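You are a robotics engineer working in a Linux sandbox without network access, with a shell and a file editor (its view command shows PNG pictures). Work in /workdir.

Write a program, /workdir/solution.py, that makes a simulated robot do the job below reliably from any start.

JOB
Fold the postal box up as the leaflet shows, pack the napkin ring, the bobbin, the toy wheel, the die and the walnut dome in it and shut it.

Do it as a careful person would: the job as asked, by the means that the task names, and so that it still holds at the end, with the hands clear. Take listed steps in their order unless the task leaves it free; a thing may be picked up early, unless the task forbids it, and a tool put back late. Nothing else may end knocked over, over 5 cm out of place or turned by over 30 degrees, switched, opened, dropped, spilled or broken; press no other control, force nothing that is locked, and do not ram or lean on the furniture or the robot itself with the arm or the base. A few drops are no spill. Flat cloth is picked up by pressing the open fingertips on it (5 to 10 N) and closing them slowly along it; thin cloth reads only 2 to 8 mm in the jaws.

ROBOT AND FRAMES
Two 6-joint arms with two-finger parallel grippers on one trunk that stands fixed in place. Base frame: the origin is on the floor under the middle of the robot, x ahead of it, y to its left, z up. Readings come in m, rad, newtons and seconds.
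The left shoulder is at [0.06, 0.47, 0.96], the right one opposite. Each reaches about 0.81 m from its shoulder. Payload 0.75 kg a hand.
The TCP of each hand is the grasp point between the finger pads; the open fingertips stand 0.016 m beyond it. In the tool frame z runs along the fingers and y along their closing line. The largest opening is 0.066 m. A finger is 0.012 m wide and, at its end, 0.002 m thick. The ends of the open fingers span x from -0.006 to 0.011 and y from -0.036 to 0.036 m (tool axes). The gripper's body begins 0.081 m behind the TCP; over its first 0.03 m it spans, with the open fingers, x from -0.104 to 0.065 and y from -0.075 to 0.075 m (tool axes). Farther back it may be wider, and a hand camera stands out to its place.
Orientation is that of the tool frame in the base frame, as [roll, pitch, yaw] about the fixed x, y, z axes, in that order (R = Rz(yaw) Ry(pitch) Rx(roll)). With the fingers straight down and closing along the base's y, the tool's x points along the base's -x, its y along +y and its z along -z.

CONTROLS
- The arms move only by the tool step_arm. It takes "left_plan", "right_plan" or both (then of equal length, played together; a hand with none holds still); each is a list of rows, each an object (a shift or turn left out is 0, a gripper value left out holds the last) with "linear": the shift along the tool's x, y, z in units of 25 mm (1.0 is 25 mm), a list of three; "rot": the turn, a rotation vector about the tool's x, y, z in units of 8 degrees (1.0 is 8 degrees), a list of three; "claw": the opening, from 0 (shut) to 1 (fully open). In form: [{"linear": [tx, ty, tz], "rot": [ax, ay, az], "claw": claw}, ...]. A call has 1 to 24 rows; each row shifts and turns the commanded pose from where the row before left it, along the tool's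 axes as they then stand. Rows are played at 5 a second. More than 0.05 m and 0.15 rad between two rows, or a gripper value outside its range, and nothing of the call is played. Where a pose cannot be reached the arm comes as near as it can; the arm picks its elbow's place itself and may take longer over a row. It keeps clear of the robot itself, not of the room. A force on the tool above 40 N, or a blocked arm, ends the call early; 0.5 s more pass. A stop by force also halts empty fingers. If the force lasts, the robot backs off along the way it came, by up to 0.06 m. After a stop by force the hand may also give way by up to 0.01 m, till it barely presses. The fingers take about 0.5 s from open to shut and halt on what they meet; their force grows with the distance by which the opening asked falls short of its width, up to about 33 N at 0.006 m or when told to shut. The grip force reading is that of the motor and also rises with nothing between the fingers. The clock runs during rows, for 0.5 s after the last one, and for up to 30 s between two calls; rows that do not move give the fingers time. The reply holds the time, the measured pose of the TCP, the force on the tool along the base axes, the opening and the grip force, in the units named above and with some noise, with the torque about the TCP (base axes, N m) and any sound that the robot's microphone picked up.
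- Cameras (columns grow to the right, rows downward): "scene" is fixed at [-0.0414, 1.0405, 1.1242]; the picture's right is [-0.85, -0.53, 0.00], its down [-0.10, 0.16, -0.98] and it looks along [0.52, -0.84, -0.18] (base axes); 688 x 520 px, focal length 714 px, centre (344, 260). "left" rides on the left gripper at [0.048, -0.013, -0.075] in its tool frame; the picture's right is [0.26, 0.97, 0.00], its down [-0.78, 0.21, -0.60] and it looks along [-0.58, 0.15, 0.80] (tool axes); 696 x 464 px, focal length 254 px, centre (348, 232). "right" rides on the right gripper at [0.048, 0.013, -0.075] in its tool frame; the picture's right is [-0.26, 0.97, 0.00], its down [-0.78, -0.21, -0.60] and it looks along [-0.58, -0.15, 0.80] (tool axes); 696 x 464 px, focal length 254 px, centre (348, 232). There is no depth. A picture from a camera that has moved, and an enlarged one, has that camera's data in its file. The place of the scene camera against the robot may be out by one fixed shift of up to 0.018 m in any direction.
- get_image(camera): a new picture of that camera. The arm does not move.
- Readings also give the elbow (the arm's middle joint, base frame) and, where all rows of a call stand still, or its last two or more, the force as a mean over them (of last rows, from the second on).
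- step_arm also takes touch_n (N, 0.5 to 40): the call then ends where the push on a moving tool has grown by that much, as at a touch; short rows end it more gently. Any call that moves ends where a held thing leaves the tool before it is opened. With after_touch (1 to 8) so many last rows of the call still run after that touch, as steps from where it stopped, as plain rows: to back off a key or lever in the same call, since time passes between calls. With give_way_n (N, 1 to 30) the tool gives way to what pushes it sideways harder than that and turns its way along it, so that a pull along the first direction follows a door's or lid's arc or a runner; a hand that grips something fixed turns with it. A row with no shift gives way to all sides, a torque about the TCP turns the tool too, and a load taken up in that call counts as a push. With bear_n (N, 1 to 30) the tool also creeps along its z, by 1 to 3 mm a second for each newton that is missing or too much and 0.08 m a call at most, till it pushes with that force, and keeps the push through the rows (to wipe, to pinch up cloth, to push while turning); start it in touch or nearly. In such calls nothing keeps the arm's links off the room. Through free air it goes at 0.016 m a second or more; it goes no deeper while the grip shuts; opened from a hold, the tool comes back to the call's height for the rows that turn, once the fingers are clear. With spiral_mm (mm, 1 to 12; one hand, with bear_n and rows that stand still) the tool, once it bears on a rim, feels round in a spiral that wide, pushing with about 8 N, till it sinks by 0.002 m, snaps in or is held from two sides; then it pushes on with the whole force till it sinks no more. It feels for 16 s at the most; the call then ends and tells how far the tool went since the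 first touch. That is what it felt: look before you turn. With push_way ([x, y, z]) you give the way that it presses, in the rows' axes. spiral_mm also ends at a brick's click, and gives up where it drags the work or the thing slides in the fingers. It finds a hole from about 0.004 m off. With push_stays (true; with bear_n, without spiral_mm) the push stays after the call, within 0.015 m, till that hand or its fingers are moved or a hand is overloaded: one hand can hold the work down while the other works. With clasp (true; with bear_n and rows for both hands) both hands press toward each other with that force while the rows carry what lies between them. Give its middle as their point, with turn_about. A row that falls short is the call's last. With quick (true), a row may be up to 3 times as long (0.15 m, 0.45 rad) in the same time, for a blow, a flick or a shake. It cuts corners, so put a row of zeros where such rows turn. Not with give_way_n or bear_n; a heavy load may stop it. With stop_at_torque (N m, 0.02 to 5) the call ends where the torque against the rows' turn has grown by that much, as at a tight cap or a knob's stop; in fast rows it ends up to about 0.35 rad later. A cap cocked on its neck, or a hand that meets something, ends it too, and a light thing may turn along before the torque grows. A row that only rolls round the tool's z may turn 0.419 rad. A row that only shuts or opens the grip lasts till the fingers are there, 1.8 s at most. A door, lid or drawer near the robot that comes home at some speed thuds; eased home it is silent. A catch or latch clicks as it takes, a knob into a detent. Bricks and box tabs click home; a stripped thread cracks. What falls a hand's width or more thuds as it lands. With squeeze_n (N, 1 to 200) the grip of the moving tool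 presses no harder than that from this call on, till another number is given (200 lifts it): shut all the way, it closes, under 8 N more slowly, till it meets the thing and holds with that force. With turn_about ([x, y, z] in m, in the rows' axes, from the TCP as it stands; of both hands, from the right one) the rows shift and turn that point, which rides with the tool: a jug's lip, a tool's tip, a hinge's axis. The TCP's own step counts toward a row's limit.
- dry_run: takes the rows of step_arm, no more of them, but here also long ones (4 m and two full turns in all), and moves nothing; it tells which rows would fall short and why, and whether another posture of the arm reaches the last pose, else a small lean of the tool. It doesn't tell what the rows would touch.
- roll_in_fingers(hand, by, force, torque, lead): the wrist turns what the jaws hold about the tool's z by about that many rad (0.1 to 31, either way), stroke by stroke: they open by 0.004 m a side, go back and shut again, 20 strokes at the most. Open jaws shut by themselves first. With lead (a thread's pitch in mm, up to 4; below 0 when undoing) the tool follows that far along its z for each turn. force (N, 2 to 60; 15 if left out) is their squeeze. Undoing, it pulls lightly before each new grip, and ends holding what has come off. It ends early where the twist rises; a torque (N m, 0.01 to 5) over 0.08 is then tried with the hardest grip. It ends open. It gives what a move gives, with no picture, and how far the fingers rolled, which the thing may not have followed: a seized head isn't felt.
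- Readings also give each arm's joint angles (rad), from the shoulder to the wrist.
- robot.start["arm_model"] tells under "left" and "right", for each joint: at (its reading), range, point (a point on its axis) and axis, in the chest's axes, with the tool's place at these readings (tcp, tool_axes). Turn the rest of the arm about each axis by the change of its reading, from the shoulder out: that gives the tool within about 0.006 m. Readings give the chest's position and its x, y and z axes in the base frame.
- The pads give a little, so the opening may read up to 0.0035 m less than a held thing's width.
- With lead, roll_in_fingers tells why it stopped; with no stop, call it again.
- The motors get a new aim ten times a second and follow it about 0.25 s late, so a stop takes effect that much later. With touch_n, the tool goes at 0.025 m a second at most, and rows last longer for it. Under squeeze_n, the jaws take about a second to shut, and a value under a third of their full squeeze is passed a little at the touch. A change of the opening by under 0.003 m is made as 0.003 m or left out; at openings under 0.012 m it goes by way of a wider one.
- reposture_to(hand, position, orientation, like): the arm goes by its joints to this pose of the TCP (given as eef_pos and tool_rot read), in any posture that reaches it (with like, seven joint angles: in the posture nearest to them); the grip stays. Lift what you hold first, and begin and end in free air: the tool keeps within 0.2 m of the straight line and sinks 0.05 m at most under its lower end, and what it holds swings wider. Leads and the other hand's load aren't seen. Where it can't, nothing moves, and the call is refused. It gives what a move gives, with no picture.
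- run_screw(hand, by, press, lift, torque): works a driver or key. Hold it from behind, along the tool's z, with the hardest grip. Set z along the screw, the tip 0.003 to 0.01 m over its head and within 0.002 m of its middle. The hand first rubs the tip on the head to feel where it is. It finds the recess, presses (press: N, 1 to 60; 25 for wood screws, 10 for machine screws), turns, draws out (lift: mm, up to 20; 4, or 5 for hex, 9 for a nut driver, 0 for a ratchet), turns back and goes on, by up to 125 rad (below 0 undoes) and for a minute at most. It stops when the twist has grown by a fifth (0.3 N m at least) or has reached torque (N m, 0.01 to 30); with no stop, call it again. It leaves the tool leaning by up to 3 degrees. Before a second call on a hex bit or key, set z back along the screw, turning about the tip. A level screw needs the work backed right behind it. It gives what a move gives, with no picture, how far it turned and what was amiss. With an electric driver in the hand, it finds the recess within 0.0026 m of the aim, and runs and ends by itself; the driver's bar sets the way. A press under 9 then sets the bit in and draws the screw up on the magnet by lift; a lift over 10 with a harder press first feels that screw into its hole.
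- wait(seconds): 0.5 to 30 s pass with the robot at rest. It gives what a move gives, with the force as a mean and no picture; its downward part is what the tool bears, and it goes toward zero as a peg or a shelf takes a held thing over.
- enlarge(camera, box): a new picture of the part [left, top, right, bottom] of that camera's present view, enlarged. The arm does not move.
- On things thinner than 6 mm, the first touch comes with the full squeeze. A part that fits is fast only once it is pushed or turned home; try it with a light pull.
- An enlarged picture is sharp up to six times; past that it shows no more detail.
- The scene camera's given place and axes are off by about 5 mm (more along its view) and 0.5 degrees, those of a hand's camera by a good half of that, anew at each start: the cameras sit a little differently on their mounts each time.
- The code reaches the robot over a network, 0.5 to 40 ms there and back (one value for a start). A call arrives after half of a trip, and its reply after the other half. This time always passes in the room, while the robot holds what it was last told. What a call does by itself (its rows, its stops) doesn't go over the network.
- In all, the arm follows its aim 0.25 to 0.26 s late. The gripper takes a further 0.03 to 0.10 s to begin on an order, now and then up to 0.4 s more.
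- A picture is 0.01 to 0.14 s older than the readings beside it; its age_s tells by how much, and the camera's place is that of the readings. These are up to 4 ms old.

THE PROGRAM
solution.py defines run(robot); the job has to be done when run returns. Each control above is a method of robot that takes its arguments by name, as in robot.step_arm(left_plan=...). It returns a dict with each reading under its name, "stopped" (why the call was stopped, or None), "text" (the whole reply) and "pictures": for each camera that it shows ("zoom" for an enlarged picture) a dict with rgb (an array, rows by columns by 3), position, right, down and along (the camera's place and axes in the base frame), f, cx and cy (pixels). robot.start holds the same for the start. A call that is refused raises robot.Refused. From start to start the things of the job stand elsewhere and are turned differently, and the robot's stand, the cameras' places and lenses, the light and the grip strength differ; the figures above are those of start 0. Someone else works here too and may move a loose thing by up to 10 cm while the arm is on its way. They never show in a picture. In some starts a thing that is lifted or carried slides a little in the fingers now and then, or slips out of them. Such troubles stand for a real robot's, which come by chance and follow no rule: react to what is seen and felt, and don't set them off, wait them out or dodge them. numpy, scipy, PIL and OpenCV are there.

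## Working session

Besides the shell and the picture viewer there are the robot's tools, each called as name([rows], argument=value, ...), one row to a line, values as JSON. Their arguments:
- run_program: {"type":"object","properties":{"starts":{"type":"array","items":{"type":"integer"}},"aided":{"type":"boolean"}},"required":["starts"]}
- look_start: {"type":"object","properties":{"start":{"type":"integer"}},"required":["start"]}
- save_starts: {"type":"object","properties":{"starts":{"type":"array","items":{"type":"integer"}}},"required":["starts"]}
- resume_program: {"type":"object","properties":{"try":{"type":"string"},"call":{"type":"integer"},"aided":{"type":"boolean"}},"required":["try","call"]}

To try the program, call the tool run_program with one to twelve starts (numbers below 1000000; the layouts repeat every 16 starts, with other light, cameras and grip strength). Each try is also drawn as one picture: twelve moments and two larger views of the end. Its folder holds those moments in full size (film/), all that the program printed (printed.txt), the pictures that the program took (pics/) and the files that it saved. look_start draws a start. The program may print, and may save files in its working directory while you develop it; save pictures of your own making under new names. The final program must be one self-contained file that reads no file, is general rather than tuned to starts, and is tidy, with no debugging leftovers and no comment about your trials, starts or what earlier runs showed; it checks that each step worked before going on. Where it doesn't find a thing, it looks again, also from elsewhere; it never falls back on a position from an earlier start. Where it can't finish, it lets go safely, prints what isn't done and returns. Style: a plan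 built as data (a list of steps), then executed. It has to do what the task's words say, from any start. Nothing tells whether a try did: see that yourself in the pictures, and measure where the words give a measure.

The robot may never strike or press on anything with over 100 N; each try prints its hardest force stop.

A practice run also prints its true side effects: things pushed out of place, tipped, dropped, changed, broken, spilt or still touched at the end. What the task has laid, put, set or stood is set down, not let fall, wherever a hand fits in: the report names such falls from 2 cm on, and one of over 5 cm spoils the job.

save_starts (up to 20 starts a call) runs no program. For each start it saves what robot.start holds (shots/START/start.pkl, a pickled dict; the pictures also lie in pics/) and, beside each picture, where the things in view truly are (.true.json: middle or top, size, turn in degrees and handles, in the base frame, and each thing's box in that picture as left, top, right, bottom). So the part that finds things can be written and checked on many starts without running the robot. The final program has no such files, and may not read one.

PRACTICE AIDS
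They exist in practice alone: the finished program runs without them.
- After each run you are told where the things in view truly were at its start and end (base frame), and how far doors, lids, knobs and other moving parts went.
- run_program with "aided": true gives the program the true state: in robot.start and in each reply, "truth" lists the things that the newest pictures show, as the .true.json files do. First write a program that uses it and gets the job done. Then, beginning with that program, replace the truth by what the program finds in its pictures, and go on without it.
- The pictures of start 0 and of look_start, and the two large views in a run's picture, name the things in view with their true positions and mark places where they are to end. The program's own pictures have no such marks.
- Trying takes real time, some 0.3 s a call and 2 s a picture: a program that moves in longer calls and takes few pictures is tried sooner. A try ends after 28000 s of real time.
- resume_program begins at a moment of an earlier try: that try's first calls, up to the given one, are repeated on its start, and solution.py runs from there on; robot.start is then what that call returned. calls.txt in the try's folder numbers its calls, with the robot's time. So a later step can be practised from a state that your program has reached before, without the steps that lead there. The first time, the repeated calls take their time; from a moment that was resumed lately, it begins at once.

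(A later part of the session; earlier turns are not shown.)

```bash
cd /workdir; cat src/e_space.py src/f_world.py
```

```text
# ---------------------------------------------------------------- room for the arms
# A solid is (centre, axes, half sizes, radius of its upright corners).

HAND_BLOCKS = [((-20, 20), (-75, 75), (88, 125)),               # x, y and distance from the fingertips, mm: rail,
               ((20, 65), (-25, 25), (88, 125)),                # hand camera,
               ((-75, -20), (-35, 35), (100, 130)),             # bracket,
               ((-120, -75), (-30, 30), (110, 155)),            # its end
               ((-35, 35), (-35, 35), (125, 216))]              # and wrist


def block(low, high, R=np.eye(3), origin=np.zeros(3), corner=0.0):
    low, high = np.array(low, float), np.array(high, float)
    return origin + R @ (low + high) / 2, R, np.abs(high - low) / 2, corner


def hand_points(step):
    grids = [np.meshgrid(*[np.linspace(a, b, int(np.ceil((b - a) / step)) + 1) for a, b in spans])
             for spans in HAND_BLOCKS]
    return (np.vstack([np.stack(g, -1).reshape(-1, 3) for g in grids]) * [1, 1, -1] + [0, 0, 16]) * MM


BODY, CORNERS = hand_points(22), hand_points(76)
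FINGERS = np.array([(x, s * y, 16 - h) for s in (1, -1) for h in range(0, 89, 8)
                    for x in (max(-21, -2 - 0.36 * h), 2.7, min(18, 7.6 + 0.2 * h))
                    for y in (0.1 * h + 0.01, min(25, 2.7 + 0.43 * h))]) * MM
FINGER_CORNERS = [72 * s + 6 * h + k for s in (0, 1) for h in (0, 2, 4, 6, 8, 11) for k in (1, 5)]
ROBOT = [block((-0.3, -0.61, 0.78), (0.183, 0.61, 0.846))]
ROBOT += [block((-0.03, y - 0.09, 0.84), (0.15, y + 0.09, 0.93), corner=0.09) for y in (0.47, -0.47)]


def placed(pts, p, R):
    """Points of the tool frame at each of many tool poses."""
    return p[..., None, :] + pts @ np.swapaxes(R, -1, -2)


def fingers_at(p, R, opening):
    return placed(FINGERS + np.sign(FINGERS) * Y_ * np.asarray(opening)[..., None, None] / 2, p, R)


def distance(pts, solids):
    """How far each point is from the nearest solid; below 0 inside one."""
    flat = np.ascontiguousarray(pts.reshape(-1, 3).T, "f4")
    least = np.ones(flat.shape[1], "f4")
    for centre, R, half, corner in solids:
        edge = np.float32(half - [corner, corner, 0])[:, None]
        x, y, z = np.abs(np.float32(R.T) @ flat - np.float32(centre @ R)[:, None]) - edge
        across = np.maximum(x, y)
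        if corner:
            across = np.hypot(np.maximum(x, 0), np.maximum(y, 0)) + np.minimum(across, 0) - corner
        least = np.minimum(least, np.maximum(across, z))
    return least.reshape(pts.shape[:-1])


def hand_solids(p, R, opening):
    fingers = ((-21, 18), (-opening / MM / 2 - 22, opening / MM / 2 + 22), (30, 88))
    tips = ((-12, 13), (-opening / MM / 2 - 12, opening / MM / 2 + 12), (0, 30))
    return [block(*((np.array(spans).T * [1, 1, -1] + [0, 0, 16]) * MM), R, p)
            for spans in [*HAND_BLOCKS, fingers, tips]]


def panel_solids(angles, thick, skip=()):
    """The panels that stand off the table, in the box frame."""
    solids = []
    for name, (R, t) in panel_frames(angles).items():
        poly = PANELS[name]["poly"]
        if name not in skip and (poly @ R[2, :2] + t[2]).max() > 6 * MM:
            solids.append(block((*poly.min(0), -thick), (*poly.max(0), thick), R, t))
    return solids


def link_points(hand, q, p, R):
    """Points along the middle of the forearm and the upper arm."""
    waist, lift = q[..., 0] * (-1 if hand == "left" else 1), q[..., 1]
    out = 0.06 * np.cos(lift) + 0.3 * np.sin(lift)
    elbow = np.stack([out * np.cos(waist), out * np.sin(waist), 0.3 * np.cos(lift) - 0.06 * np.sin(lift)], -1)
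    wrist = p - 0.2 * R[..., 2] - shoulder(hand)
    pts = [elbow + (wrist - elbow) * t for t in np.linspace(0, 1, 7)] + [elbow * 0.8, elbow * 0.6]
    return shoulder(hand) + np.stack(pts, -2)


def joint_margin(q):
    """How far a run of postures stays from the joints' ends and from where the arm is straight, rad."""
    low, high = np.array([-2.9, -1.6, 0.42, -2.9, 0.22, -2.95]), np.array([2.9, 1.15, 2.9, 2.9, 2.1, 2.95])
    margin = (np.minimum(q - low, high - q) * [1, 2, 1, 1, 1, 1]).min((-1, -2))
    leap = np.abs(np.diff(q, axis=-2)).max((-1, -2), initial=0)
    return np.where(leap < 2.2, np.nan_to_num(margin, nan=-1), -1)


def tool_at(at, along, closing, finger=0, opening=0.0):
    """The pose (p, R, opening) that puts a fingertip, or the point between the tips, at a place."""
    R = axes(np.array(along, float), np.array(closing, float))
    return np.array(at, float) - R @ (TIP + Y_ * finger * opening / 2), R, opening


def level(angle):
    return np.array([np.cos(angle), np.sin(angle), 0.0])


def leaning(angle, towards):
    """The direction of the fingers when the hand leans by an angle towards a level direction."""
    return -UP * np.cos(angle) - towards * np.sin(angle)


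def raised(pose, by):
    return (pose[0] + UP * by, *pose[1:])


class Way:
    """One way to do a step: the poses that the hand passes (box frame), its cost and its own figures."""

    def __init__(self, poses, cost, support=(), **figures):
        self.cost = cost
        self.support = np.array(support, float).reshape(-1, 3)  # points that need the table under them
        self.p, self.R, self.opening = (np.array(part) for part in zip(*poses))
        self.role = None                                        # which hand it is for: "left", "front" and so on
        self.helpers = []                                       # for each task of the other hand: its ways, and which suit
        self.body = placed(BODY, self.p, self.R)
        self.fingers = fingers_at(self.p, self.R, self.opening)
        self.outline = np.vstack([*placed(CORNERS, self.p, self.R), *self.fingers[:, FINGER_CORNERS]])
        self.last = np.vstack([self.body[-1, ::3], self.fingers[-1, FINGER_CORNERS]])
        self.__dict__.update(figures)

    def pose(self, k):
        return self.p[k], self.R[k], self.opening[k]

    def room(self, solids, for_fingers=()):
        """The least gap of the hand's body to the table and to solids, and of its fingers to others."""
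        return min(self.body[..., 2].min() - 8 * MM, distance(self.body, solids).min(),
                   distance(self.fingers, for_fingers).min())

    def held_by(self, role, holders, during=slice(None), allowed=True):
        """Give the other hand a task, to be done in one of those ways that these poses keep clear of."""
        mine = [solid for k in np.arange(len(self.p))[during] for solid in hand_solids(*self.pose(k))]
        theirs = np.array([holder.last for holder in holders])
        near = cKDTree(self.p[during] - 0.1 * self.R[during, :, 2]).query(theirs[:, ::4])[0].min(1) < 0.19
        near[near] = distance(theirs[near], mine).min(1, initial=1) < 12 * MM
        self.role, self.helpers = role, [*self.helpers, (holders, np.flatnonzero(~near & allowed))]
        return self


# ---------------------------------------------------------------- what the robot knows

LOCAL = np.r_[[0.7 * MM] * 3, [0.2 * DEG] * 3]                  # pose error that changes from place to place
ARM_ERRORS = np.r_[np.array([1.2, 0.6, 0.9, 3.5, 2, 3]) * DEG, [1 * MM] * 3, [2.5 * MM] * 3, LOCAL]
HANDS = ("left", "right")
SIGHT = unit([-0.13, 0, 1])                                     # where a hand camera sees clear of the fingers
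ITEMS = {"napkin ring": (42, 28), "bobbin": (34, 32), "toy wheel": (41, 20), "die": (30, 30),
         "walnut dome": (40, 28)}                               # width and height, mm


def arm_covariance(hand):
    """The covariance of an arm's errors. Its joints' offsets turn the hand far more than they shift it."""
    P, J = np.diag(ARM_ERRORS ** 2), forward(hand, np.array([0.7, 0.6, 1.4, 0, 1.1, 0.7]))[2][:3]
    shift = np.c_[J, np.zeros((3, 12))]
    return P - P @ shift.T @ np.linalg.solve(shift @ P @ shift.T + np.eye(3) * (5 * MM) ** 2, shift @ P)


def box_frame(place):
    """Origin and axes of the box frame for a place (x, y, heading), or for many."""
    x, y, heading = np.moveaxis(np.asarray(place, float), -1, 0)
    c, s, zero = np.cos(heading), np.sin(heading), 0 * x
    B = np.stack([np.stack(row, -1) for row in ((c, -s, zero), (s, c, zero), (zero, zero, zero + 1))], -2)
    return np.stack([x, y, zero + TABLE + HALF], -1), B


def rest_pose(hand):
    return tool_at(np.r_[shoulder(hand)[:2] + (0.22, 0), 1.08], -UP, Y_, 0, OPEN)


def item_solid(name, at, floor=TABLE):
    width, height = np.array(ITEMS[name]) * MM
    radius = width / 2 * (1.35 if name == "die" else 1)
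    return block((-radius, -radius, 0), (radius, radius, height), origin=np.r_[at[:2], floor], corner=radius)


def spreads(angles, free, spread):
    """How far each panel may be from where it is believed to be."""
    loose = {NAMES[k] for name in free for k in CARRIED[name]} | {name for name in angles if abs(angles[name]) > 4 * DEG}
    return np.array([spread if name in free else 4 if "ear" in name and PANELS[name]["parent"] in loose else
                     1.2 if name in loose else 0.4 for name in NAMES[1:]]) * DEG


class World:
    """The arms, the box and the things round it; one filter follows the arms' errors and the box's place."""

    def __init__(self, robot):
        self.robot = robot
        self.x = np.zeros(39)
        self.P = block_diag(*map(arm_covariance, HANDS), np.zeros((3, 3)))
        self.arms = {hand: Arm(robot, hand, self.x[18 * k:18 * k + 18]) for k, hand in enumerate(HANDS)}
        self.arms["left"].other, self.arms["right"].other = self.arms["right"], self.arms["left"]
        self.angles = dict.fromkeys(NAMES[1:], 0.0)
        self.table = None                                       # the top as a solid
        self.fixed = list(ROBOT)                                # solids to keep clear of
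        self.items = {}                                         # x, y and turn of each thing that lies on the table
        self.packed = {}                                        # the same of each that lies in the box

    @property
    def place(self):
        return self.x[36:]

    def to_base(self, pose):
        t, B = box_frame(self.place)
        return (t + B @ pose[0], B @ pose[1], *pose[2:])

    def to_box(self, pose):
        t, B = box_frame(self.place)
        return ((pose[0] - t) @ B, B.T @ pose[1], *pose[2:])

    def point_in_box(self, at):
        t, B = box_frame(self.place)
        return (at - t) @ B

    def boxed(self, at):
        """Whether a place of the table lies between the box's four walls."""
        return self.angles["back wall"] > 45 * DEG and np.abs(self.point_in_box(np.r_[at[:2], 0])[:2]).max() < 0.078

    def disturbed(self, shift=5 * MM, spin=2 * DEG):
        """The box may have moved by about so much."""
        self.P[36:, 36:] += np.diag([shift, shift, spin]) ** 2

    def shift(self, place):
        """The box, and what is in it, has gone to another place."""
        local = {name: self.point_in_box(np.r_[at[:2], 0]) for name, at in self.packed.items()}
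        self.place[:] = place
        for name, at in local.items():
            self.packed[name][:2] = self.to_base((at, np.eye(3)))[0][:2]

    def camera(self, hand, pose=None):
        """Where a hand's camera is, or would be at a pose of the tool."""
        arm = self.arms[hand]
        p, R = pose[:2] if pose else arm.pose()
        return p + R @ arm.mount[0], R @ arm.mount[1]

    def picture(self, hand):
        return self.robot.get_image(camera=hand)["pictures"][hand]

    def fit(self, hand, view, angles, free=(), spread=8):
        """Fit the card's silhouette in a hand's picture. Gives the fit and what the filter needs to take it in."""
        arm, k = self.arms[hand], 18 * HANDS.index(hand)
        keep, arm.travel, near = np.exp(-arm.travel / 0.7), 0.0, slice(k + 12, k + 18)
        self.x[near] *= keep
        self.P[near] *= keep
        self.P[:, near] *= keep
        self.P[near, near] += np.diag(LOCAL ** 2) * (1 - keep ** 2)
        (p, R), (t, B), c = arm.pose(), box_frame(self.place), self.camera(hand)[0]
        H, lever = np.zeros((6, 39)), np.eye(6)
        lever[:3, 3:] = -skew(c - p)
        H[:, k:k + 6], H[:, near] = lever @ forward(hand, arm.q)[2], lever
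        H[:3, k + 6:k + 9], H[:3, k + 9:k + 12] = R, np.eye(3)
        H[0, 36] = H[1, 37] = H[5, 38] = -1
        H[:3, 38] = -cross(UP, c - t)
        H = np.vstack([B.T @ H[:3], B.T @ H[3:]])
        prior = np.diag(np.r_[np.zeros(6), spreads(angles, free, spread)] ** 2)
        prior[:6, :6] = S = H @ self.P @ H.T + np.diag([0.2 * MM] * 3 + [0.05 * DEG] * 3) ** 2
        fit = view.fit(*self.to_box(self.camera(hand)), angles, prior)
        return fit and dict(fit, gain=self.P @ H.T @ np.linalg.inv(S), prior=S)

    def take_in(self, fit):
        self.x += fit["gain"] @ fit["x"][:6]
        self.P -= fit["gain"] @ (fit["prior"] - fit["cov"][:6, :6]) @ fit["gain"].T
        self.angles = fit["angles"]

    # ---- moves in free air

    def obstacles(self, hand, but=None, arms=True, thick=4 * MM):
        """All solids that this arm has to keep clear of; with no thickness given to the card, the box is left out."""
        t, B = box_frame(self.place)
        solids = [(t + B @ c, B @ R, half, 0) for c, R, half, _ in panel_solids(self.angles, thick)]
        solids = self.fixed + (solids + [item_solid(*item) for item in self.packed.items()]) * (thick > 0)
        solids += [item_solid(name, at) for name, at in self.items.items() if name != but]
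        return solids + self.other_arm(hand) * arms

    def other_arm(self, hand):
        other = self.arms[hand].other
        links = link_points(other.hand, other.q, *other.pose())
        return [block(at - 0.035, at + 0.035) for at in links] + hand_solids(*other.pose(), other.width)

    def crowded(self, hand, pose):
        """Whether the other arm is in the way of a hand that goes to this pose."""
        return distance(placed(BODY, *pose[:2]), self.other_arm(hand)).min() < 0.05

    def gaps(self, hand, p, R, opening):
        """How far the arm stays from everything at each of these tool poses."""
        solids = self.obstacles(hand)
        pts = np.concatenate([placed(BODY, p, R), fingers_at(p, R, opening)], -2)
        links = link_points(hand, np.nan_to_num(self.arms[hand].joints_for(p, R)), p, R)
        return np.minimum(np.minimum(distance(pts, solids), pts[..., 2] - TABLE).min(-1),
                          distance(links, solids).min(-1) - 0.035)

    def travel(self, hand, pose):
        """Bring a hand to a pose (p, R, opening) of the base frame, over whatever stands between."""
        arm = self.arms[hand]
        start, end = arm.goal, arm.joints_for(*pose[:2])
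        if np.isnan(end).any():
            raise Failed(f"out of the {hand} arm's reach")
        best = None
        for up in (0, 0.12, 0.25, 0.4, 0.6, 0.85):
            for back in (0, 0.35, 0.7)[:3 if up else 1]:
                lift = up * np.array([0, -1, back, 0, 0.3 * back, 0])
                corners = np.array([start, start + lift, end + lift, end])
                qs = np.vstack([np.linspace(a, b, int(np.abs(b - a).max() / 0.06) + 2)
                                for a, b in zip(corners, corners[1:])])
                p, R = (np.array(part) for part in zip(*map(arm.pose, qs)))
                gaps = self.gaps(hand, p, R, max(arm.width, pose[2]))
                ends = np.minimum(gaps[0] + 0.3 * np.linalg.norm(p - p[0], axis=1),
                                  gaps[-1] + 0.3 * np.linalg.norm(p - p[-1], axis=1))
                short = (np.minimum(ends - 3 * MM, 35 * MM) - gaps).max()
                if best is None or short < best[0] - 2 * MM:
                    best = short, gaps.min() - min(gaps[0], gaps[-1], 0), corners[1:]
            if best[0] <= 0:
                break
        if best[1] < -2 * MM:
            raise Failed(f"the {hand} arm has no free way")
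        arm.swing(best[2], pose[2])

    def ferry(self, hand, name, start, end, lowest):
        """Carry a thing between two holds, round the raised lid and no higher than need be; it ends at a least height."""
        arm, solids = self.arms[hand], self.obstacles(hand, name)
        (p0, R0), (p1, R1), ups = start, end, np.array([15, 28, 42, 53]) * MM
        spin = wrap(np.arctan2(*(R1 @ R0.T)[1::-1, 0]))
        tip0, tip1, ts = p0 + R0 @ TIP, p1 + R1 @ TIP, np.linspace(0, 1, 25)[:, None]
        side, best = cross(UP, unit(tip1 - tip0 + 1e-6)), (-9, None)
        for bulge, whole in product((0, 0.06, -0.06, 0.12, -0.12, 0.2, -0.2), (0, -np.sign(spin))):
            tips = tip0 + (tip1 - tip0) * ts + side * bulge * np.sin(np.pi * ts)
            R = box_frame(ts * UP * (spin + 2 * np.pi * whole))[1] @ R0
            p = tips - R @ TIP + ups[:, None, None] * UP
            load = tips * [1, 1, 0] + (TABLE + ups[:, None, None] + 0.034) * UP
            gaps = np.min([distance(placed(BODY, p, R), solids).min(2) - 0.012, distance(load, solids) - 0.034,
                           distance(fingers_at(p, R, arm.width), solids).min(2) - 0.005], 0)
            k = np.minimum(gaps, 0.005).argmax(0)
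            k[-1] = max(k[-1], np.searchsorted(ups, lowest))
            k = np.max([np.pad(k, 2, "edge")[n:n + len(k)] for n in range(5)], 0), np.arange(len(k))
            q = arm.joints_for(p[k], R)
            if joint_margin(q) > -0.05 and np.abs(q[-1] - arm.joints_for(p[k][-1], R1)).max() < 0.1:
                score = min(gaps[k].min(), 0.004) - 0.01 * abs(bulge) - 0.002 * abs(whole)
                best = max(best, (score, list(zip(p[k], R))), key=lambda option: option[0])
        if best[0] < -0.012:
            raise Failed(f"there is no way to carry the {name}")
        arm.move(best[1][:1], step=8 * MM, rest=0)
        arm.move(best[1][2::2], step=25 * MM, spin=8 * DEG, free=True)

    def rest(self, hand):
        """Draw an arm back over the robot's deck."""
        if np.linalg.norm(self.arms[hand].pose()[0] - rest_pose(hand)[0]) > 0.03:
            self.travel(hand, rest_pose(hand))

    def vantages(self, hand, target, reach, tilts, lowest=0.0):
        """Tool poses from which a hand's camera sees a point from so far, with how far the joints have to go."""
        arm = self.arms[hand]
        sights = [leaning(tilt * DEG, level(side * DEG)) for tilt in tilts for side in range(0, 360, 30 if tilt else 360)]
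        clear = axes(SIGHT, arm.mount[1][:, 0]).T
        R = np.array([axes(sight, level(yaw * DEG)) @ clear for sight in sights for yaw in range(0, 360, 20)])
        p = target - reach * R @ SIGHT - R @ arm.mount[0]
        q = arm.joints_for(p, R)
        far = (np.abs(q - arm.goal) * [1, 1, 1, 0.5, 0.5, 0.5]).max(1)
        i = np.flatnonzero((joint_margin(q[:, None]) > 0.08) & (p[:, 2] > lowest))
        i = i[self.gaps(hand, p[i], R[i], OPEN) > 0.025] if len(i) else i
        return [((p[k], R[k], OPEN), far[k]) for k in i[np.argsort(far[i])]]

    # ---- looking at the box

    def explain(self, hand, view, free, spread):
        """The better of two fits: from the believed angles, and from those that cover most of the card."""
        fit = self.fit(hand, view, self.angles, free, spread)
        if free and (spread > 5 or not (fit and fit["sound"])):
            camera = (fit["c"], fit["R"]) if fit and fit["sound"] else self.to_box(self.camera(hand))
            angles = view.scan(*camera, fit["angles"] if fit and fit["sound"] else self.angles, list(free))
            other = self.fit(hand, view, angles, free, 8)
            if other and (not fit or (other["sound"], other["cover"] - 150) > (fit["sound"], fit["cover"])):
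                return other
        return fit

    def match(self, hand, view, free=(), spread=8, searches=((0.04, 9), (0.14, 45))):
        """Take in what a picture shows of the box, searching for it if need be. Tells whether it was made out."""
        fit, kept = self.explain(hand, view, free, spread), (self.place.copy(), self.P.copy())
        for span, swing in searches:
            if fit and fit["sound"]:
                break
            score, place = search_box(view, *self.camera(hand), self.angles, kept[0], span, swing)
            if score > 0.25:
                self.shift(place)
                self.disturbed(12 * MM, 4 * DEG)
                fit = self.explain(hand, view, free, spread)
                if not (fit and fit["sound"] and fit["count"] > 70):
                    self.shift(kept[0])
                    fit, self.P = None, kept[1].copy()
        seen(self, hand, fit, free)
        if fit and fit["sound"]:
            self.take_in(fit)
        return bool(fit and fit["sound"])

    def look(self, hand, free=(), held=()):
        """Check and refine the box's place from where the hand is; held are the bodies in its fingers."""
        view, was = View(self.picture(hand)), self.place.copy()
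        view.hide(grown(view.drawn(*self.camera(hand), held), 10))
        if not self.match(hand, view, free, 3):
            card, ground = view.cover(*self.to_box(self.camera(hand)), self.angles)
            if ground > 0.12 * card + 1000:
                raise Moved("the box is not where it was")
        if np.linalg.norm((self.place - was) * [1, 1, 0.15]) > 0.022:
            raise Moved("the box has moved")

    def viewpoints(self, hand, free):
        """Poses to see the box from, first those that tell most about its place and these panels' angles."""
        arm, options, (t, B) = self.arms[hand], [], box_frame(self.place)
        pts = edge_points(self.angles, np.isin(EDGE_PANEL, CARRIED[free[-1]] if free else range(8)))[0]
        screens = [((c - t) @ B, B.T @ R, *size) for c, R, *size in self.fixed + self.other_arm(hand)]
        sweep = [block((-0.3, -0.08, 0), (0.1, 0.08, 0.22), B, t)] * ("lid" in free)
        for reach in (0.24, 0.32):
            near = self.vantages(hand, t + B @ pts.mean(0) * 0.8, reach, (0, 18, 36, 52), TABLE + 0.11)
            near = [(pose, far) for pose, far in near if distance(fingers_at(*pose), sweep).min() > 0][:130]
            for pose, far in near[:10] + near[10::3]:
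                camera = self.to_box(self.camera(hand, pose))
                options.append((arm.view.doubt(*camera, self.angles, free, screens) + 0.8 * far, pose))
        return sorted(options, key=lambda option: option[0])

    def inspect(self, hand, free=()):
        """Measure the box's place and these panels' angles, from elsewhere and with the other hand if need be."""
        tried = []
        for attempt, hand in enumerate([hand, hand, self.arms[hand].other.hand, hand]):
            if attempt:
                self.rest(self.arms[hand].other.hand)
            if attempt == 3:
                self.rest(hand)
                self.search_scene()
            options = [option for option in self.viewpoints(hand, free)
                       if all(np.linalg.norm(option[1][0] - at) > 0.1 for at in tried[-2:] * (attempt < 3))]
            if options:
                self.travel(hand, options[0][1])
                tried.append(options[0][1][0])
                if measure(self, hand, free, options[0][0]):
                    return
        raise Failed("the box can't be made out")

    def search_scene(self):
        """Find the box anew with the scene camera."""
        view = View(self.picture("scene"))
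        score, place = search_box(view, *stated_camera(view.pic), self.angles, self.place, 0.9, 180)
        if score < 0.2:
            raise Failed("the box is not to be seen")
        self.shift(place)
        self.disturbed(40 * MM, 8 * DEG)
```

```bash
cd /workdir; cat src/i_fold.py
```

```text
# ---------------------------------------------------------------- folding a panel with one hand
# One fingertip pins the card beside the crease while the other takes the panel's edge up and over.
# Figures here are in mm and degrees.

LEVERS = {"side": 43, "wing": 35, "flap": 34, "inner wall": 43.5}


def sin(degrees):
    return np.sin(degrees * DEG)


def cos(degrees):
    return np.cos(degrees * DEG)


def bend(angles, name):
    """How far a panel is folded. The inner wall's two creases count as one."""
    return (angles[name] + (name == "inner wall") * angles["wall top"]) / DEG


def bent(angles, name, degrees):
    if name == "inner wall":
        return {**angles, name: degrees * DEG / 2, "wall top": degrees * DEG / 2}
    return {**angles, name: degrees * DEG}


def springs_back(name, peak):
    """The angle that a panel comes to rest at after being folded so far."""
    return 0.585 * (peak - (28 if name == "inner wall" else 14)) + 3


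def jaw_gap(length, angle, pin, tilt):
    """The opening at which the outer finger touches the panel, the inner tip being so far from the crease."""
    along, normal = np.array([cos(angle), sin(angle)]), np.array([sin(angle), -cos(angle)])
    pts = np.r_[np.linspace(0, length, 200)[:, None] * along + 1.5 * normal, [length * along - 1.5 * normal]]
    across, up = ((pts - (-pin, 1.5)) @ [[cos(tilt), -sin(tilt)], [sin(tilt), cos(tilt)]]).T
    return np.max((across - np.tan(5.5 * DEG) * up)[up >= 0], initial=0)


def following(length, pin, start, first_tilt, tilt):
    """The panel's angle while its edge keeps its place on the tilting finger."""
    up = length * sin(start - first_tilt) + pin * (sin(tilt) - sin(first_tilt))
    return tilt + np.arcsin(np.clip(up / length, -1, 1)) / DEG


def prying(length, pin, start, first_tilt, most):
    """The tilts that lift the edge till closing the fingers can take over."""
    tilts = [first_tilt]
    while tilts[-1] < most and (len(tilts) < 3 or following(length, pin, start, first_tilt, tilts[-1]) - tilts[-1] < 38):
        tilts.append(min(most, tilts[-1] + min(1 + 0.25 * (tilts[-1] - first_tilt), 3)))
    return tilts[1:]


def rolling(length, pin, tilt, angle, end, most):
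    """Pairs of tilt and panel angle that roll the panel over, so that the outer tip at last keeps its place on it."""
    def on_arc(a):
        return np.arctan2(lever * sin(a), pin + lever * cos(a)) / DEG

    lever = np.clip(pin * sin(most), 0.6 * length, 0.77 * length)
    top = min(most, on_arc(np.arange(90, 180)).max())
    angles = np.linspace(angle, end, int(max((top - tilt) / 3.5, (end - angle) / 7)) + 2)[1:]
    ramp = tilt + (top - tilt) * np.minimum((angles - angle) / max(min(end, top + 70) - angle, 25), 1)
    return np.column_stack([np.where(angles > 125, np.minimum(ramp, on_arc(angles)), ramp), angles])


class Jaws:
    """Poses of a hand that closes across a crease. Places are given outwards and upwards from the crease."""

    def __init__(self, name, angles, along, flip, lean):
        two = name == "inner wall"
        at, self.out, self.up, self.axis = crease("wall top" if two else name, angles)
        self.at = at + (self.axis * along + self.out * 3.5 * two) * MM
        self.flip, self.lean = flip, lean

    def inner(self, tilt, opening, out, up=None):
        T = turn(self.axis * tilt * DEG)
        R = axes(T @ -self.up, self.flip * (T @ self.out)) @ turn(Y_ * self.lean * DEG)
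        up = (1.5 + max(0, 2 * sin(tilt)) if up is None else up) + 4.8 * abs(sin(self.lean))
        return self.at + (self.out * out + self.up * up) * MM - R @ (TIP - Y_ * self.flip * opening * MM / 2), R, opening * MM

    def outer(self, tilt, opening, out, up=-1.5):
        return self.inner(tilt, opening, out - opening * cos(tilt), up - opening * sin(tilt))

    def landed(self, world, arm):
        """The same jaws at the place along the crease where the hand has come down."""
        jaws = copy(self)
        jaws.at = self.at + self.axis * ((world.point_in_box(arm.tip()) - self.at) @ self.axis)
        return jaws

    def tip(self, world, arm, finger):
        """Where the inner (-1) or outer (1) fingertip is."""
        at = (world.point_in_box(arm.tip(finger * self.flip)) - self.at) / MM
        return at @ self.out, at @ self.up - 4.8 * abs(sin(self.lean))


class Fold:
    """One stroke, repeated if need be, that leaves a panel resting at no less than an angle."""

    tries = 5

    def __init__(self, name, least, aim, exact=False):
        self.name, self.least, self.aim, self.exact = name, least, aim, exact
        self.length = next(length for kind, length in LEVERS.items() if kind in name)
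        self.what = f"fold the {name} to {least} degrees"
        self.panels = ["wall top"] * (name == "inner wall") + [name]
        self.stiff = exact and "side" in name                   # its ears meet the flat walls, so it needs a long lever
        self.extra = 0.0                                        # what the last stroke fell short by
        self.squeeze = 17 + (43 - min(self.length, 43)) / 4     # too little drops the edge, too much slides the card

    def done(self, world):
        return bend(world.angles, self.name) >= self.least

    def result(self, angles):
        return bent(angles, self.name, max(self.aim, bend(angles, self.name)))

    def reach(self, start):
        """Where the outer tip passes the edge and comes down, the opening, the first tilt and the stroke's last angle."""
        passing = self.length * cos(start) + 4 + 2 * sin(start)
        out = passing - 4 * self.stiff
        opening = 66 if self.stiff else min(66, out + self.length + 2)
        end = 150 if self.stiff else 180 if opening - out > 0.85 * self.length else 135
        if self.exact:
            end = min(end, (self.aim + self.extra - springs_back(self.name, 0)) / 0.585 + 4)
        return passing, out, opening, -np.arcsin(3 / opening) / DEG, end

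    def ways(self, angles):
        start = bend(angles, self.name)
        passing, out, opening, first, end = self.reach(start)
        pin, ways = opening - out, []
        others = panel_solids(angles, 8 * MM, [NAMES[k] for k in CARRIED[self.name]])
        near = panel_solids(angles, 3 * MM, [NAMES[k] for k in CARRIED[self.name]] + ["wall top"])
        tilts = (44, 39, 34) if start < 50 else (40, 35, 30) if self.stiff else (35, 30)
        places = (0,) if "wall" in self.name else (0, 25, -25)
        for most, along, flip, lean in product(tilts, places, (1, -1), (0, 10, -10, 20, -20, 30, -30)):
            jaws = Jaws(self.name, angles, along, flip, lean)
            last = min(end, most + 90)
            poses = [jaws.outer(first, opening, passing, 60), jaws.outer(first, opening, out),
                     jaws.inner(most * 0.6, opening - 10, -pin), jaws.inner(most, jaw_gap(self.length, last, pin, most), -pin)]
            cost = (abs(lean) / 40) ** 2 + abs(along) / 250 + (tilts[0] - most) / 35
            way = Way(poses, cost, [jaws.at, jaws.at - jaws.out * pin * MM], jaws=jaws, most=most)
            if way.room(others, near) > 0:
                ways.append(way)
        return ways

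    def do(self, world, way):
        arm, jaws, length = world.arms[way.hand], way.jaws, self.length
        passing, out, opening, tilt, end = self.reach(bend(world.angles, self.name))
        world.travel(arm.hand, world.to_base(jaws.outer(tilt, opening, passing, 60)))
        world.look(arm.hand, self.panels)
        start = angle = bend(world.angles, self.name)
        if self.done(world):
            return
        passing, out, opening, tilt, end = self.reach(start)
        landing = world.to_base((jaws.at + jaws.out * out * MM, np.eye(3)))[0]
        under = 4 * (start < 10 and distance(landing, [world.table]) > 14 * MM)     # beyond the table's edge
        tilt -= np.arcsin(under / opening) / DEG
        finger = -jaws.flip * (1 if under else 0.4)
        pose = world.to_base(jaws.outer(tilt, opening, out, -1.5 - under))
        arm.move([world.to_base(jaws.outer(tilt, opening, passing, 30)), raised(pose, 12 * MM)], free=True)
        arm.settle(*raised(pose, 9 * MM)[:2], tries=1)
        arm.move([pose], step=3 * MM, rest=0)
        arm.bear(pose, 11, finger, (1,))
        jaws, opening = jaws.landed(world, arm), arm.width / MM
        pin = -jaws.tip(world, arm, -1)[0]
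        note(world, arm, "touch")
        pose, arm.opening = world.to_base(jaws.inner(tilt, opening, -pin)), arm.width
        if start - tilt < 38:
            pose = world.to_base(jaws.inner(tilt, min(opening - 3.1, jaw_gap(length, start, pin, tilt) + 1), -pin))
            arm.press([pose], 11, finger, squeeze_n=8)
            arm.boost = min(arm.boost, 3)
        arm.bear(pose, 26 if start - tilt < 38 else 20, finger, (0.8, 1))
        note(world, arm, "down")
        pin = -jaws.tip(world, arm, -1)[0]
        inner = -pin
        if start - tilt < 38:
            tilt, angle, pin, inner = self.pry(world, arm, jaws, start, tilt, pin, way.most)
        if angle - tilt > 33:
            tilt, angle = self.roll(world, arm, jaws, tilt, angle, pin, inner, end, way.most)
        opening, inner = min(66, arm.width / MM + 8), jaws.tip(world, arm, -1)[0]
        arm.opening = arm.width + MM
        arm.press([world.to_base(jaws.inner(tilt, opening, inner))], 12, -jaws.flip)
        arm.move([world.to_base(jaws.inner(tilt, opening, inner, 10)), world.to_base(jaws.inner(0, 66, inner, 60))],
                 step=10 * MM, spin=5 * DEG)
        world.angles = bent(world.angles, self.name, max(start, springs_back(self.name, angle)))
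        world.disturbed()
        was = world.to_base((jaws.at, np.eye(3)))[0]
        world.inspect(arm.hand, self.panels)
        if angle < 45:
            self.squeeze += 3 if (world.point_in_box(was) - jaws.at) @ jaws.out < 3 * MM else -2
        if start > 50:
            self.extra = np.clip(self.extra + self.aim - bend(world.angles, self.name), 0, 12)

    def pry(self, world, arm, jaws, start, first, pin, most):
        """Pinch the edge lightly and tilt the hand about the inner tip."""
        def gap(t):
            return jaw_gap(self.length, following(self.length, pin, start, first, t), pin, t)

        squeeze, tilt = self.squeeze - 0.3 * (start - first), first
        arm.grip((gap(first) - 10) * MM, squeeze_n=squeeze)
        for _ in range(3):
            if arm.squeeze < 0.6 * squeeze:
                arm.grip(arm.opening)
        inner, inwards = jaws.tip(world, arm, -1)[0], -box_frame(world.place)[1] @ jaws.out
        pin += np.clip(arm.width / MM - gap(first) + 1.5, -8, 0)
        tilts = prying(self.length, pin, start, first, most)
        for part in np.array_split(tilts, max(1, len(tilts) // 3)):
            off = arm.width / MM - gap(tilt)
            shut = min(arm.opening, (gap(part[-1]) + off - 6) * MM)
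            shut = arm.opening if arm.opening - shut < 0.1 * MM else min(shut, arm.opening - 3.1 * MM)
            arm.play([(arm.joints_for(*world.to_base(jaws.inner(t, gap(t) + off, inner))[:2]), shut, 28, -jaws.flip,
                       inwards * np.interp(t - first, (0, 3, 8, 28), (0, 6, 6, 4))) for t in part],
                     squeeze_n=max(4, squeeze - 0.5 * max(0, part.mean() - 8)))
            arm.adapt(28)
            tilt = part[-1]
            note(world, arm, f"pry {tilt:.0f} {gap(tilt) + off:.1f}", 2)
            if arm.width / MM - gap(tilt) - off < -4:
                break
        return tilt, following(self.length, pin, start, first, tilt), pin, inner

    def roll(self, world, arm, jaws, tilt, angle, pin, inner, end, most):
        """Close the fingers to take the panel over, then let it come back slowly."""
        def at(t, a, tight=1.5):
            gap = min(66, jaw_gap(self.length, a, pin, t))
            return *world.to_base(jaws.inner(t, gap - tight / 2, inner))[:2], max(gap - tight, 0) * MM

        angles = np.arange(angle, max(end, angle + 1))
        angle = angles[np.argmin([abs(jaw_gap(self.length, a, pin, tilt) - arm.width / MM) for a in angles])]
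        arm.opening, path, passed = arm.width, rolling(self.length, pin, tilt, angle, max(end, angle + 1), most), []
        for part in np.array_split(path, (len(path) + 3) // 4):
            arm.press([at(*step) for step in part], 21, -jaws.flip, squeeze_n=12, spin=5 * DEG)
            passed += list(part)
            note(world, arm, f"roll {part[-1][0]:.0f} {part[-1][1]:.0f} {arm.opening / MM:.1f}", 2)
            if arm.width - arm.opening > 5 * MM:
                break
        peak, arm.opening = passed[-1][1], arm.width
        if self.stiff and peak > 140:
            peak = self.crush(world, arm, jaws, passed[-1][0])
        loose = max(max(t for t, _ in passed) + 35, springs_back(self.name, peak) + 8)
        back = [step for step in passed[::-1] if step[1] > loose][1::2]
        back.append((back[-1][0] if back else passed[-1][0], min(loose, peak)))
        arm.press([at(*step, 0) for step in back], 15, -jaws.flip, spin=6 * DEG, step=8 * MM)
        return back[-1][0], peak

    def crush(self, world, arm, jaws, tilt):
        """Bear on the panel with the outer fingertip alone. Gives the angle that it goes to."""
        out, up = jaws.tip(world, arm, 1)
        pose = world.to_base(jaws.outer(tilt - 12, arm.width / MM, out - 1.5, up - 3))
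        arm.boost = 0.0
        for force in (20, 25 + self.extra / 3, 28 + self.extra / 3, 28 + self.extra / 3):
            if arm.force[2] < 28:
                arm.press([pose], force, jaws.flip, squeeze_n=22, spin=6.5 * DEG)
                arm.boost = min(arm.boost, 3)
                note(world, arm, "crush")
        out, up = jaws.tip(world, arm, 1)
        return np.arctan2(up - 3, out) / DEG
```

```bash
cd /workdir; sed -n 1,330p src/j_two.py
```

```text
# ---------------------------------------------------------------- steps for two hands
# The card springs back harder than the box is heavy, so one hand pins the box while the other works.

def pins(spots, solids, for_fingers, sides=range(0, 360, 30)):
    """Ways to pin the box with shut fingertips at one of these points (mm), leaning to one of these sides."""
    ways = []
    for spot, lean, side, yaw in product(spots, (0, 12, 22, 32, 41), sides, range(0, 360, 90)):
        if lean or side < sides[0] + 70:
            at = np.array(spot) * MM + UP * 4.8 * MM * sin(lean)
            pose = tool_at(at, leaning(lean * DEG, level(side * DEG)), level((side + yaw) * DEG), 0, 4 * MM)
            way = Way([raised(pose, 0.06), pose], (lean / 60) ** 2, [at * [1, 1, 0]])
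            if way.room(solids, for_fingers) > 0:
                ways.append(way)
    return ways


def take_places(world, way, pose, force):
    """Bring the working hand to its first pose and pin the box with the other."""
    holder = way.holders[0]
    above = world.to_base(holder.pose(0))
    if world.crowded(way.hand, pose) and world.crowded(holder.hand, above):
        world.rest(holder.hand)
    elif world.crowded(way.hand, pose):
        world.travel(holder.hand, above)
    world.travel(way.hand, pose)
    pin(world, holder, force)


def pin(world, way, force):
    arm = world.arms[way.hand]
    world.travel(arm.hand, world.to_base(way.pose(0)))
    world.look(arm.hand)
    pose = world.to_base(way.pose(1))
    arm.move([raised(pose, 10 * MM)], step=12 * MM, free=True)
    arm.settle(*raised(pose, 7 * MM)[:2], tries=1)
    arm.move([pose], step=4 * MM, rest=0)
    arm.bear(pose, force)
    arm.eased = 0
    note(world, arm, "pin")
    if arm.force[2] < 0.5 * force or arm.pose()[0][2] < pose[0][2] - 8 * MM:
        raise Failed("the box is not pinned")


def unpin(world, way):
    """Lift the pinning hand and draw it away from the other."""
    arm = world.arms[way.hand]
    p, R = arm.pose(arm.goal)
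    away = unit(unit((p - arm.other.pose()[0]) * [1, 1, 0]) + 0.5 * unit((shoulder(arm.hand) - p) * [1, 1, 0]))
    for far in (1, 0.5, 0):
        poses = [(p + UP * up + away * out * far, R) for up, out in ((0.015, 0), (0.06, 0.02), (0.075, 0.07))]
        if joint_margin(np.array([arm.joints_for(*pose) for pose in poses])) > -0.05:
            break
    arm.move(poses, step=20 * MM)


class Ear:
    """Take an ear by its faces and swing it in about its upright crease, far enough to stay."""

    tries = 3
    GRIP = 36, 24                                               # from the crease and from the base

    def __init__(self, name):
        self.name, self.side = name, name.split()[0] + " side"
        self.what, self.panels = f"turn the {name} in", [self.side, name]

    def done(self, world):
        return bend(world.angles, self.name) > 68

    def result(self, angles):
        return bent(angles, self.name, 80)

    def pose(self, flip, lean, side, angle, lift=0.0, opening=0.0):
        u, v = 1 if "front" in self.name else -1, 1 if "right" in self.name else -1
        E, t = panel_frames({self.side: side * DEG, self.name: angle * DEG})[self.name]
        R = turn(unit(cross(E @ (u, 0, 0), UP)) * lean * DEG) @ axes(E @ (0, -v, 0), flip * E[:, 2])
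        at = E @ (u * (83.2 + self.GRIP[0]), v * (81.5 + self.GRIP[1]), 0) * MM + t
        return at - R @ TIP + UP * lift * MM, R, opening * MM

    def ways(self, angles):
        start, corner = bend(angles, self.name), PANELS[self.name]["at"]
        spots = [spot for spot in ((160, 55, 1.5), (160, -55, 1.5), (40, 0, 1.5), (-170, 0, 1.5), (-270, 0, 1.5))
                 if np.linalg.norm(np.array(spot) * MM - corner) > 0.14]
        holders, ways = pins(spots, panel_solids(angles, 8 * MM), panel_solids(angles, 4 * MM)), []
        before = np.array([holder.support[0, 0] > corner[0] for holder in holders])
        for *grip, role in product((1, -1), (0, 10, -10), ("front", "back")):
            way = Way([self.pose(*grip, 87, start, 45, 30), *(self.pose(*grip, 87, a) for a in np.linspace(start, 163, 7)),
                       self.pose(*grip, 87, 92, 50, 24)], abs(grip[1]) / 100, [corner * [0.8, 0.65, 0]], grip=grip)
            ways.append(way.held_by(role, holders, allowed=before == (role == "back")))
        return ways

    def do(self, world, way):
        arm = world.arms[way.hand]

        def at(*figures):
            return world.to_base(self.pose(*way.grip, *figures))

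        take_places(world, way, at(bend(world.angles, self.side), bend(world.angles, self.name), 45, 30), 20)
        world.look(arm.hand, self.panels)
        rest, start = bend(world.angles, self.side), bend(world.angles, self.name)
        side = np.clip(rest, 84, 87)
        arm.move([at(rest, start, 22, 30)], free=True)
        arm.move([at(rest, start, 0, 30)], free=True)
        arm.grip(0, squeeze_n=200)
        note(world, arm, "grip")
        if not 0.8 * MM < arm.width < 4.5 * MM:
            raise Failed("the ear is not in the fingers")
        arm.move([at(side, a, 1) for a in np.linspace(start, 163, 23)[1:]], spin=8.3 * DEG, step=12 * MM, rest=0)
        note(world, arm, "over", 2)
        arm.move([at(side, a, 1) for a in np.linspace(163, 92, 10)[1:]], spin=8.3 * DEG, step=10 * MM, rest=0)
        arm.move([at(side, 92, 1, 24)])
        arm.move([at(side, 92, 50, 24)], step=12 * MM)
        unpin(world, way.holders[0])
        world.angles = self.result(world.angles)
        world.disturbed()
        world.inspect(arm.hand, self.panels)


class Lock:
    """Sweep the front wall up with the outer fingertip and roll the inner wall over the ears with the inner."""

    tries = 4
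    what = "lock the front wall"
    panels = ["front wall", "wall top", "inner wall"]

    def done(self, world):
        return bend(world.angles, "front wall") > 78 and bend(world.angles, "inner wall") > 166

    def result(self, angles):
        return {**angles, **dict.fromkeys([*self.panels, "right front ear", "left front ear"], 90 * DEG)}

    @staticmethod
    def approach(jaws, angles, tilt):
        """Poses that come down beyond the wall, and slide the outer fingertip along the table till it is under it."""
        beyond = np.cumsum((43, 7, 43) * np.cos(np.cumsum([angles[name] for name in Lock.panels]))).max() + 10
        near = 56 if bend(angles, "front wall") < 20 else 38
        return [jaws.outer(tilt, 66, *at) for at in ((beyond, 55), (max(beyond, near), 10), (near, 4), (near, 0), (27, 0))]

    @staticmethod
    def swept(jaws, tilt, angle):
        return jaws.outer(tilt, 66, 28 * cos(angle) + 1.5 * sin(angle), 28 * sin(angle))

    @staticmethod
    def hooked(jaws, tilt, angle):
        """The pose that holds the front wall upright and the inner wall at an angle to it."""
        top = np.interp(angle, (60, 140, 180), (22, 52, 90))
        out, up = -7 * sin(top) - 30 * sin(angle) + 1.5 * cos(angle), 43 + 7 * cos(top) + 30 * cos(angle) + 1.5 * sin(angle)
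        tilt = np.clip(np.arctan2(28 - up, 2.5 - out) / DEG, tilt, 5)
        return jaws.inner(tilt, (2.5 - out) / cos(tilt), out, up)

    def ways(self, angles):
        solids, ways = panel_solids(angles, 8 * MM), []
        holders = pins([(0, 0, 1.5), (-20, 0, 1.5)], solids, panel_solids(angles, 4 * MM))
        pressers = pins([(81.2, v, 47.5) for v in (-62, 62)], solids, (), (90, 115, 245, 270))
        for tilt, along, flip, lean in product((-45, -37), (0, 22, -22), (1, -1), range(-36, 37, 9)):
            jaws = Jaws("front wall", angles, along, flip, lean)
            down, roll = self.approach(jaws, angles, tilt), [self.hooked(jaws, tilt, a) for a in (72, 105, 135, 178)]
            way = Way([*down[:2], down[-1], self.swept(jaws, tilt, 87), *roll, raised(roll[-1], 0.06)],
                      (lean / 55) ** 2 + (tilt + 45) / 40 + abs(along) / 300, [jaws.at], jaws=jaws, tilt=tilt)
            if way.room(solids) > 0:
                ways.append(way.held_by("front", holders, slice(6)).held_by("front", pressers, slice(7, 8)))
        return ways

    def do(self, world, way):
        arm, jaws, (holder, presser) = world.arms[way.hand], way.jaws, way.holders
        take_places(world, way, world.to_base(self.approach(jaws, world.angles, way.tilt)[0]), 25)
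        world.look(arm.hand, self.panels)
        inwards = -box_frame(world.place)[1] @ jaws.out
        self.raise_wall(world, arm, way, inwards)
        start = bend(world.angles, "inner wall")
        for a in (min(start, 80) - 8, 78, 91, 104, 116, 128, 140, 152, 168):
            if a == 116:
                unpin(world, holder)
            force = inwards * np.interp(a, (70, 100), (5, 0)) - UP * np.interp(a, (start, start + 20), (0, 5))
            arm.trace([world.to_base(self.hooked(jaws, way.tilt, a))], -jaws.flip * (a < 135), force, squeeze_n=200)
            note(world, arm, f"roll {a:.0f}")
            if np.linalg.norm(arm.pose(arm.goal)[0] - arm.pose()[0]) > 16 * MM:
                raise Failed("the inner wall does not go over")
        world.angles = {**self.result(world.angles), "wall top": 48 * DEG, "inner wall": 120 * DEG}
        world.place[:2] += (inwards * (2.5 - jaws.tip(world, arm, 1)[0]) * MM)[:2]
        world.disturbed(2 * MM, DEG)
        arm.clicked = False
        pin(world, presser, 29)
        for opening in (9.5, 14, 6, 14, 9.5, 14):
            note(world, arm, "pressed", 2)
            if arm.clicked:
                break
            arm.grip(opening * MM)
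            if opening > 10:
                arm.other.bear(world.to_base(presser.pose(1)), 32, shares=(1,))
                note(world, arm.other, "more")
        arm.grip(26 * MM)
        unpin(world, presser)
        p, R = arm.pose()
        arm.move([(p + UP * 0.085, R)], step=12 * MM)
        world.angles = self.result(world.angles)
        world.disturbed(8 * MM, 3 * DEG)
        world.rest(holder.hand)
        world.inspect(arm.hand, self.panels)

    def raise_wall(self, world, arm, way, inwards):
        jaws = way.jaws
        _, beyond, near, down, under = map(world.to_base, self.approach(jaws, world.angles, way.tilt))
        arm.move([beyond], free=True)
        arm.move([near], free=True)
        arm.bear(down, 7, jaws.flip, (1, 1))
        note(world, arm, "low", 2)
        flat = bend(world.angles, "front wall") < 20
        for share in (0.3, 0.65, 1, 1, 1):
            arm.press([(down[0] + (under[0] - down[0]) * share, *down[1:])], 6, jaws.flip, shove=inwards * (3 + 3 * flat))
            note(world, arm, "wedge")
            out = jaws.tip(world, arm, 1)[0]
            if out < 31 or (arm.pose(arm.goal)[0] - arm.pose()[0]) @ inwards > 14 * MM:
                break
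        if out > 35:
            raise Failed("the finger does not get under the front wall")
        arm.trim = np.zeros(6)
        for arc in ((8, 16, 24, 32, 40), (48, 55, 62, 68), (74, 79, 83), (86,)):
            force = 7 * (inwards * sin(arc[-1]) + UP * cos(arc[-1]))
            arm.trace([world.to_base(self.swept(jaws, way.tilt, a)) for a in arc], jaws.flip, force, most=9)
            note(world, arm, f"sweep {arc[-1]:.0f}")
        arm.insist(world.to_base(self.swept(jaws, way.tilt, 87)), jaws.flip, force)
        note(world, arm, "upright", 2)
        if jaws.tip(world, arm, 1)[1] > 38:
            raise Failed("the finger is too high on the front wall")


def lid_height(angles):
    """How high the lid's end is, mm."""
    return crease("lid flap", angles)[0][2] / MM


class Lift:
    """Take the lid by its flap and lift it, pulled taut, till its end stays off the table."""

    tries = 3
    what = "lift the lid"
    panels = ["back wall", "lid", "lid flap"]

    def done(self, world):
        return lid_height(world.angles) > 32

    def result(self, angles):
        return {**angles, "back wall": 18 * DEG}

    @staticmethod
    def pose(angles, back, along, flip, lean, out=15.0, opening=0.0):
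        """The hold on the flap: as the lid lies, or with the lid straight and the back wall at an angle."""
        E, t = panel_frames(angles if back is None else {**angles, "back wall": back * DEG, "lid": 0.0})["lid flap"]
        R = axes(E[:, 0], flip * E[:, 2]) @ turn(Y_ * lean * DEG)
        return E @ (-292.4 - out, along, 0) * MM + t - R @ TIP, R, opening * MM

    def ways(self, angles):
        solids = panel_solids(angles, 8 * MM)
        holders, ways = pins([(-25, 0, 1.5), (0, 0, 1.5)], solids, panel_solids(angles, 4 * MM)), []
        for top, along, flip, lean in product((60, 50), (0, 25, -25), (1, -1), (0, 12, -12, 24, -24)):
            grip = along, flip, lean
            way = Way([self.pose(angles, None, *grip, 65, 30), *(self.pose(angles, b, *grip) for b in (None, 25, top)),
                       self.pose(angles, top / 2 - 3, *grip, 65, 30)],
                      (lean / 45) ** 2 + abs(along) / 200 + (60 - top) / 50, [(-0.08, 0, 0)], grip=grip, top=top)
            if way.room(solids) > 0:
                ways.append(way.held_by("back", holders))
        return ways

    def do(self, world, way):
        arm = world.arms[way.hand]

        def at(back, *more):
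            return world.to_base(self.pose(world.angles, back, *way.grip, *more))

        take_places(world, way, at(None, 65, 30), 25)
        world.look(arm.hand, ["lid flap"])
        arm.move([at(None, 42, 30)], free=True)
        arm.move([at(None, 15, 30)], free=True)
        arm.grip(0, squeeze_n=200)
        note(world, arm, "grip", 2)
        if not 0.8 * MM < arm.width < 4.5 * MM:
            raise Failed("the flap is not in the fingers")
        rest, B = springs_back("back wall", way.top - 12), box_frame(world.place)[1]
        up = np.linspace(np.arcsin(lid_height(world.angles) / 206) / DEG, way.top, 16)[1:]
        for part, pull in ((up[:9], 7), (up[9:], 7), (np.linspace(way.top, rest, 7)[1:], 0)):
            arm.play([(arm.joints_for(*at(back)[:2]), 0.0, 0, 0, B @ (-cos(back), 0, sin(back)) * pull) for back in part])
            note(world, arm, f"lid {part[-1]:.0f}", 2)
        arm.grip(30 * MM)
        arm.move([at(rest, 65, 30)], step=12 * MM)
        unpin(world, way.holders[0])
        world.angles = {**world.angles, "back wall": rest * DEG}
        world.disturbed()
        world.inspect(arm.hand, self.panels)


class Raise:
    """Push the lid from behind with shut fingertips till the back wall stands."""

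    tries = 3
    what = "raise the back wall"
    panels = ["back wall", "lid"]

    def done(self, world):
        return lid_height(world.angles) > 105

    def result(self, angles):
        return {**angles, "back wall": 44 * DEG, "lid": 0.0}

    @staticmethod
    def pose(back, lid, flip, side, lean, off=0.0):
        """The pose that holds the lid at these angles, or stays so many mm behind it."""
        E, t = panel_frames({"back wall": back * DEG, "lid": lid * DEG})["lid"]
        slope, inset = min(lean - (11.5 if flip < 0 else 20), 90 - back - lid), np.interp(back + lid, (100, 140), (28, 95))
        at = E @ (-292.4, 0, -1.5) * MM + t + (inset * np.array([sin(slope), 0, -cos(slope)]) - off * X_) * MM
        R = turn(X_ * side * DEG) @ axes(leaning(lean * DEG, -X_), flip * Y_)
        return at - R @ (TIP - X_ * flip * 4.8 * MM), R, 6 * MM

    @staticmethod
    def course(angles):
        """The back wall's and the lid's angles along the way."""
        back, lid = bend(angles, "back wall"), bend(angles, "lid")
        return np.linspace((back, lid), (88, max(lid, 11) + 10 * (lid > 20)), int((88 - back) / 5) + 2)

    def swings(self, angles, course, leans):
        """The hand's figures, poses and cost for each way to push the lid along a course."""
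        for hand in product((1, -1), (0, 15, -15, 28, -28), leans):
            first = self.pose(*course[0], *hand, 32)
            poses = [raised(first, 0.05), first, *(self.pose(*step, *hand) for step in course[::-4][::-1])]
            yield hand, poses, (hand[1] / 55) ** 2 + (hand[2] < leans[0]) * 0.15 + (hand[0] > 0) * 0.1

    @staticmethod
    def passed(angles, course):
        return [solid for back, lid in course[::-4]
```

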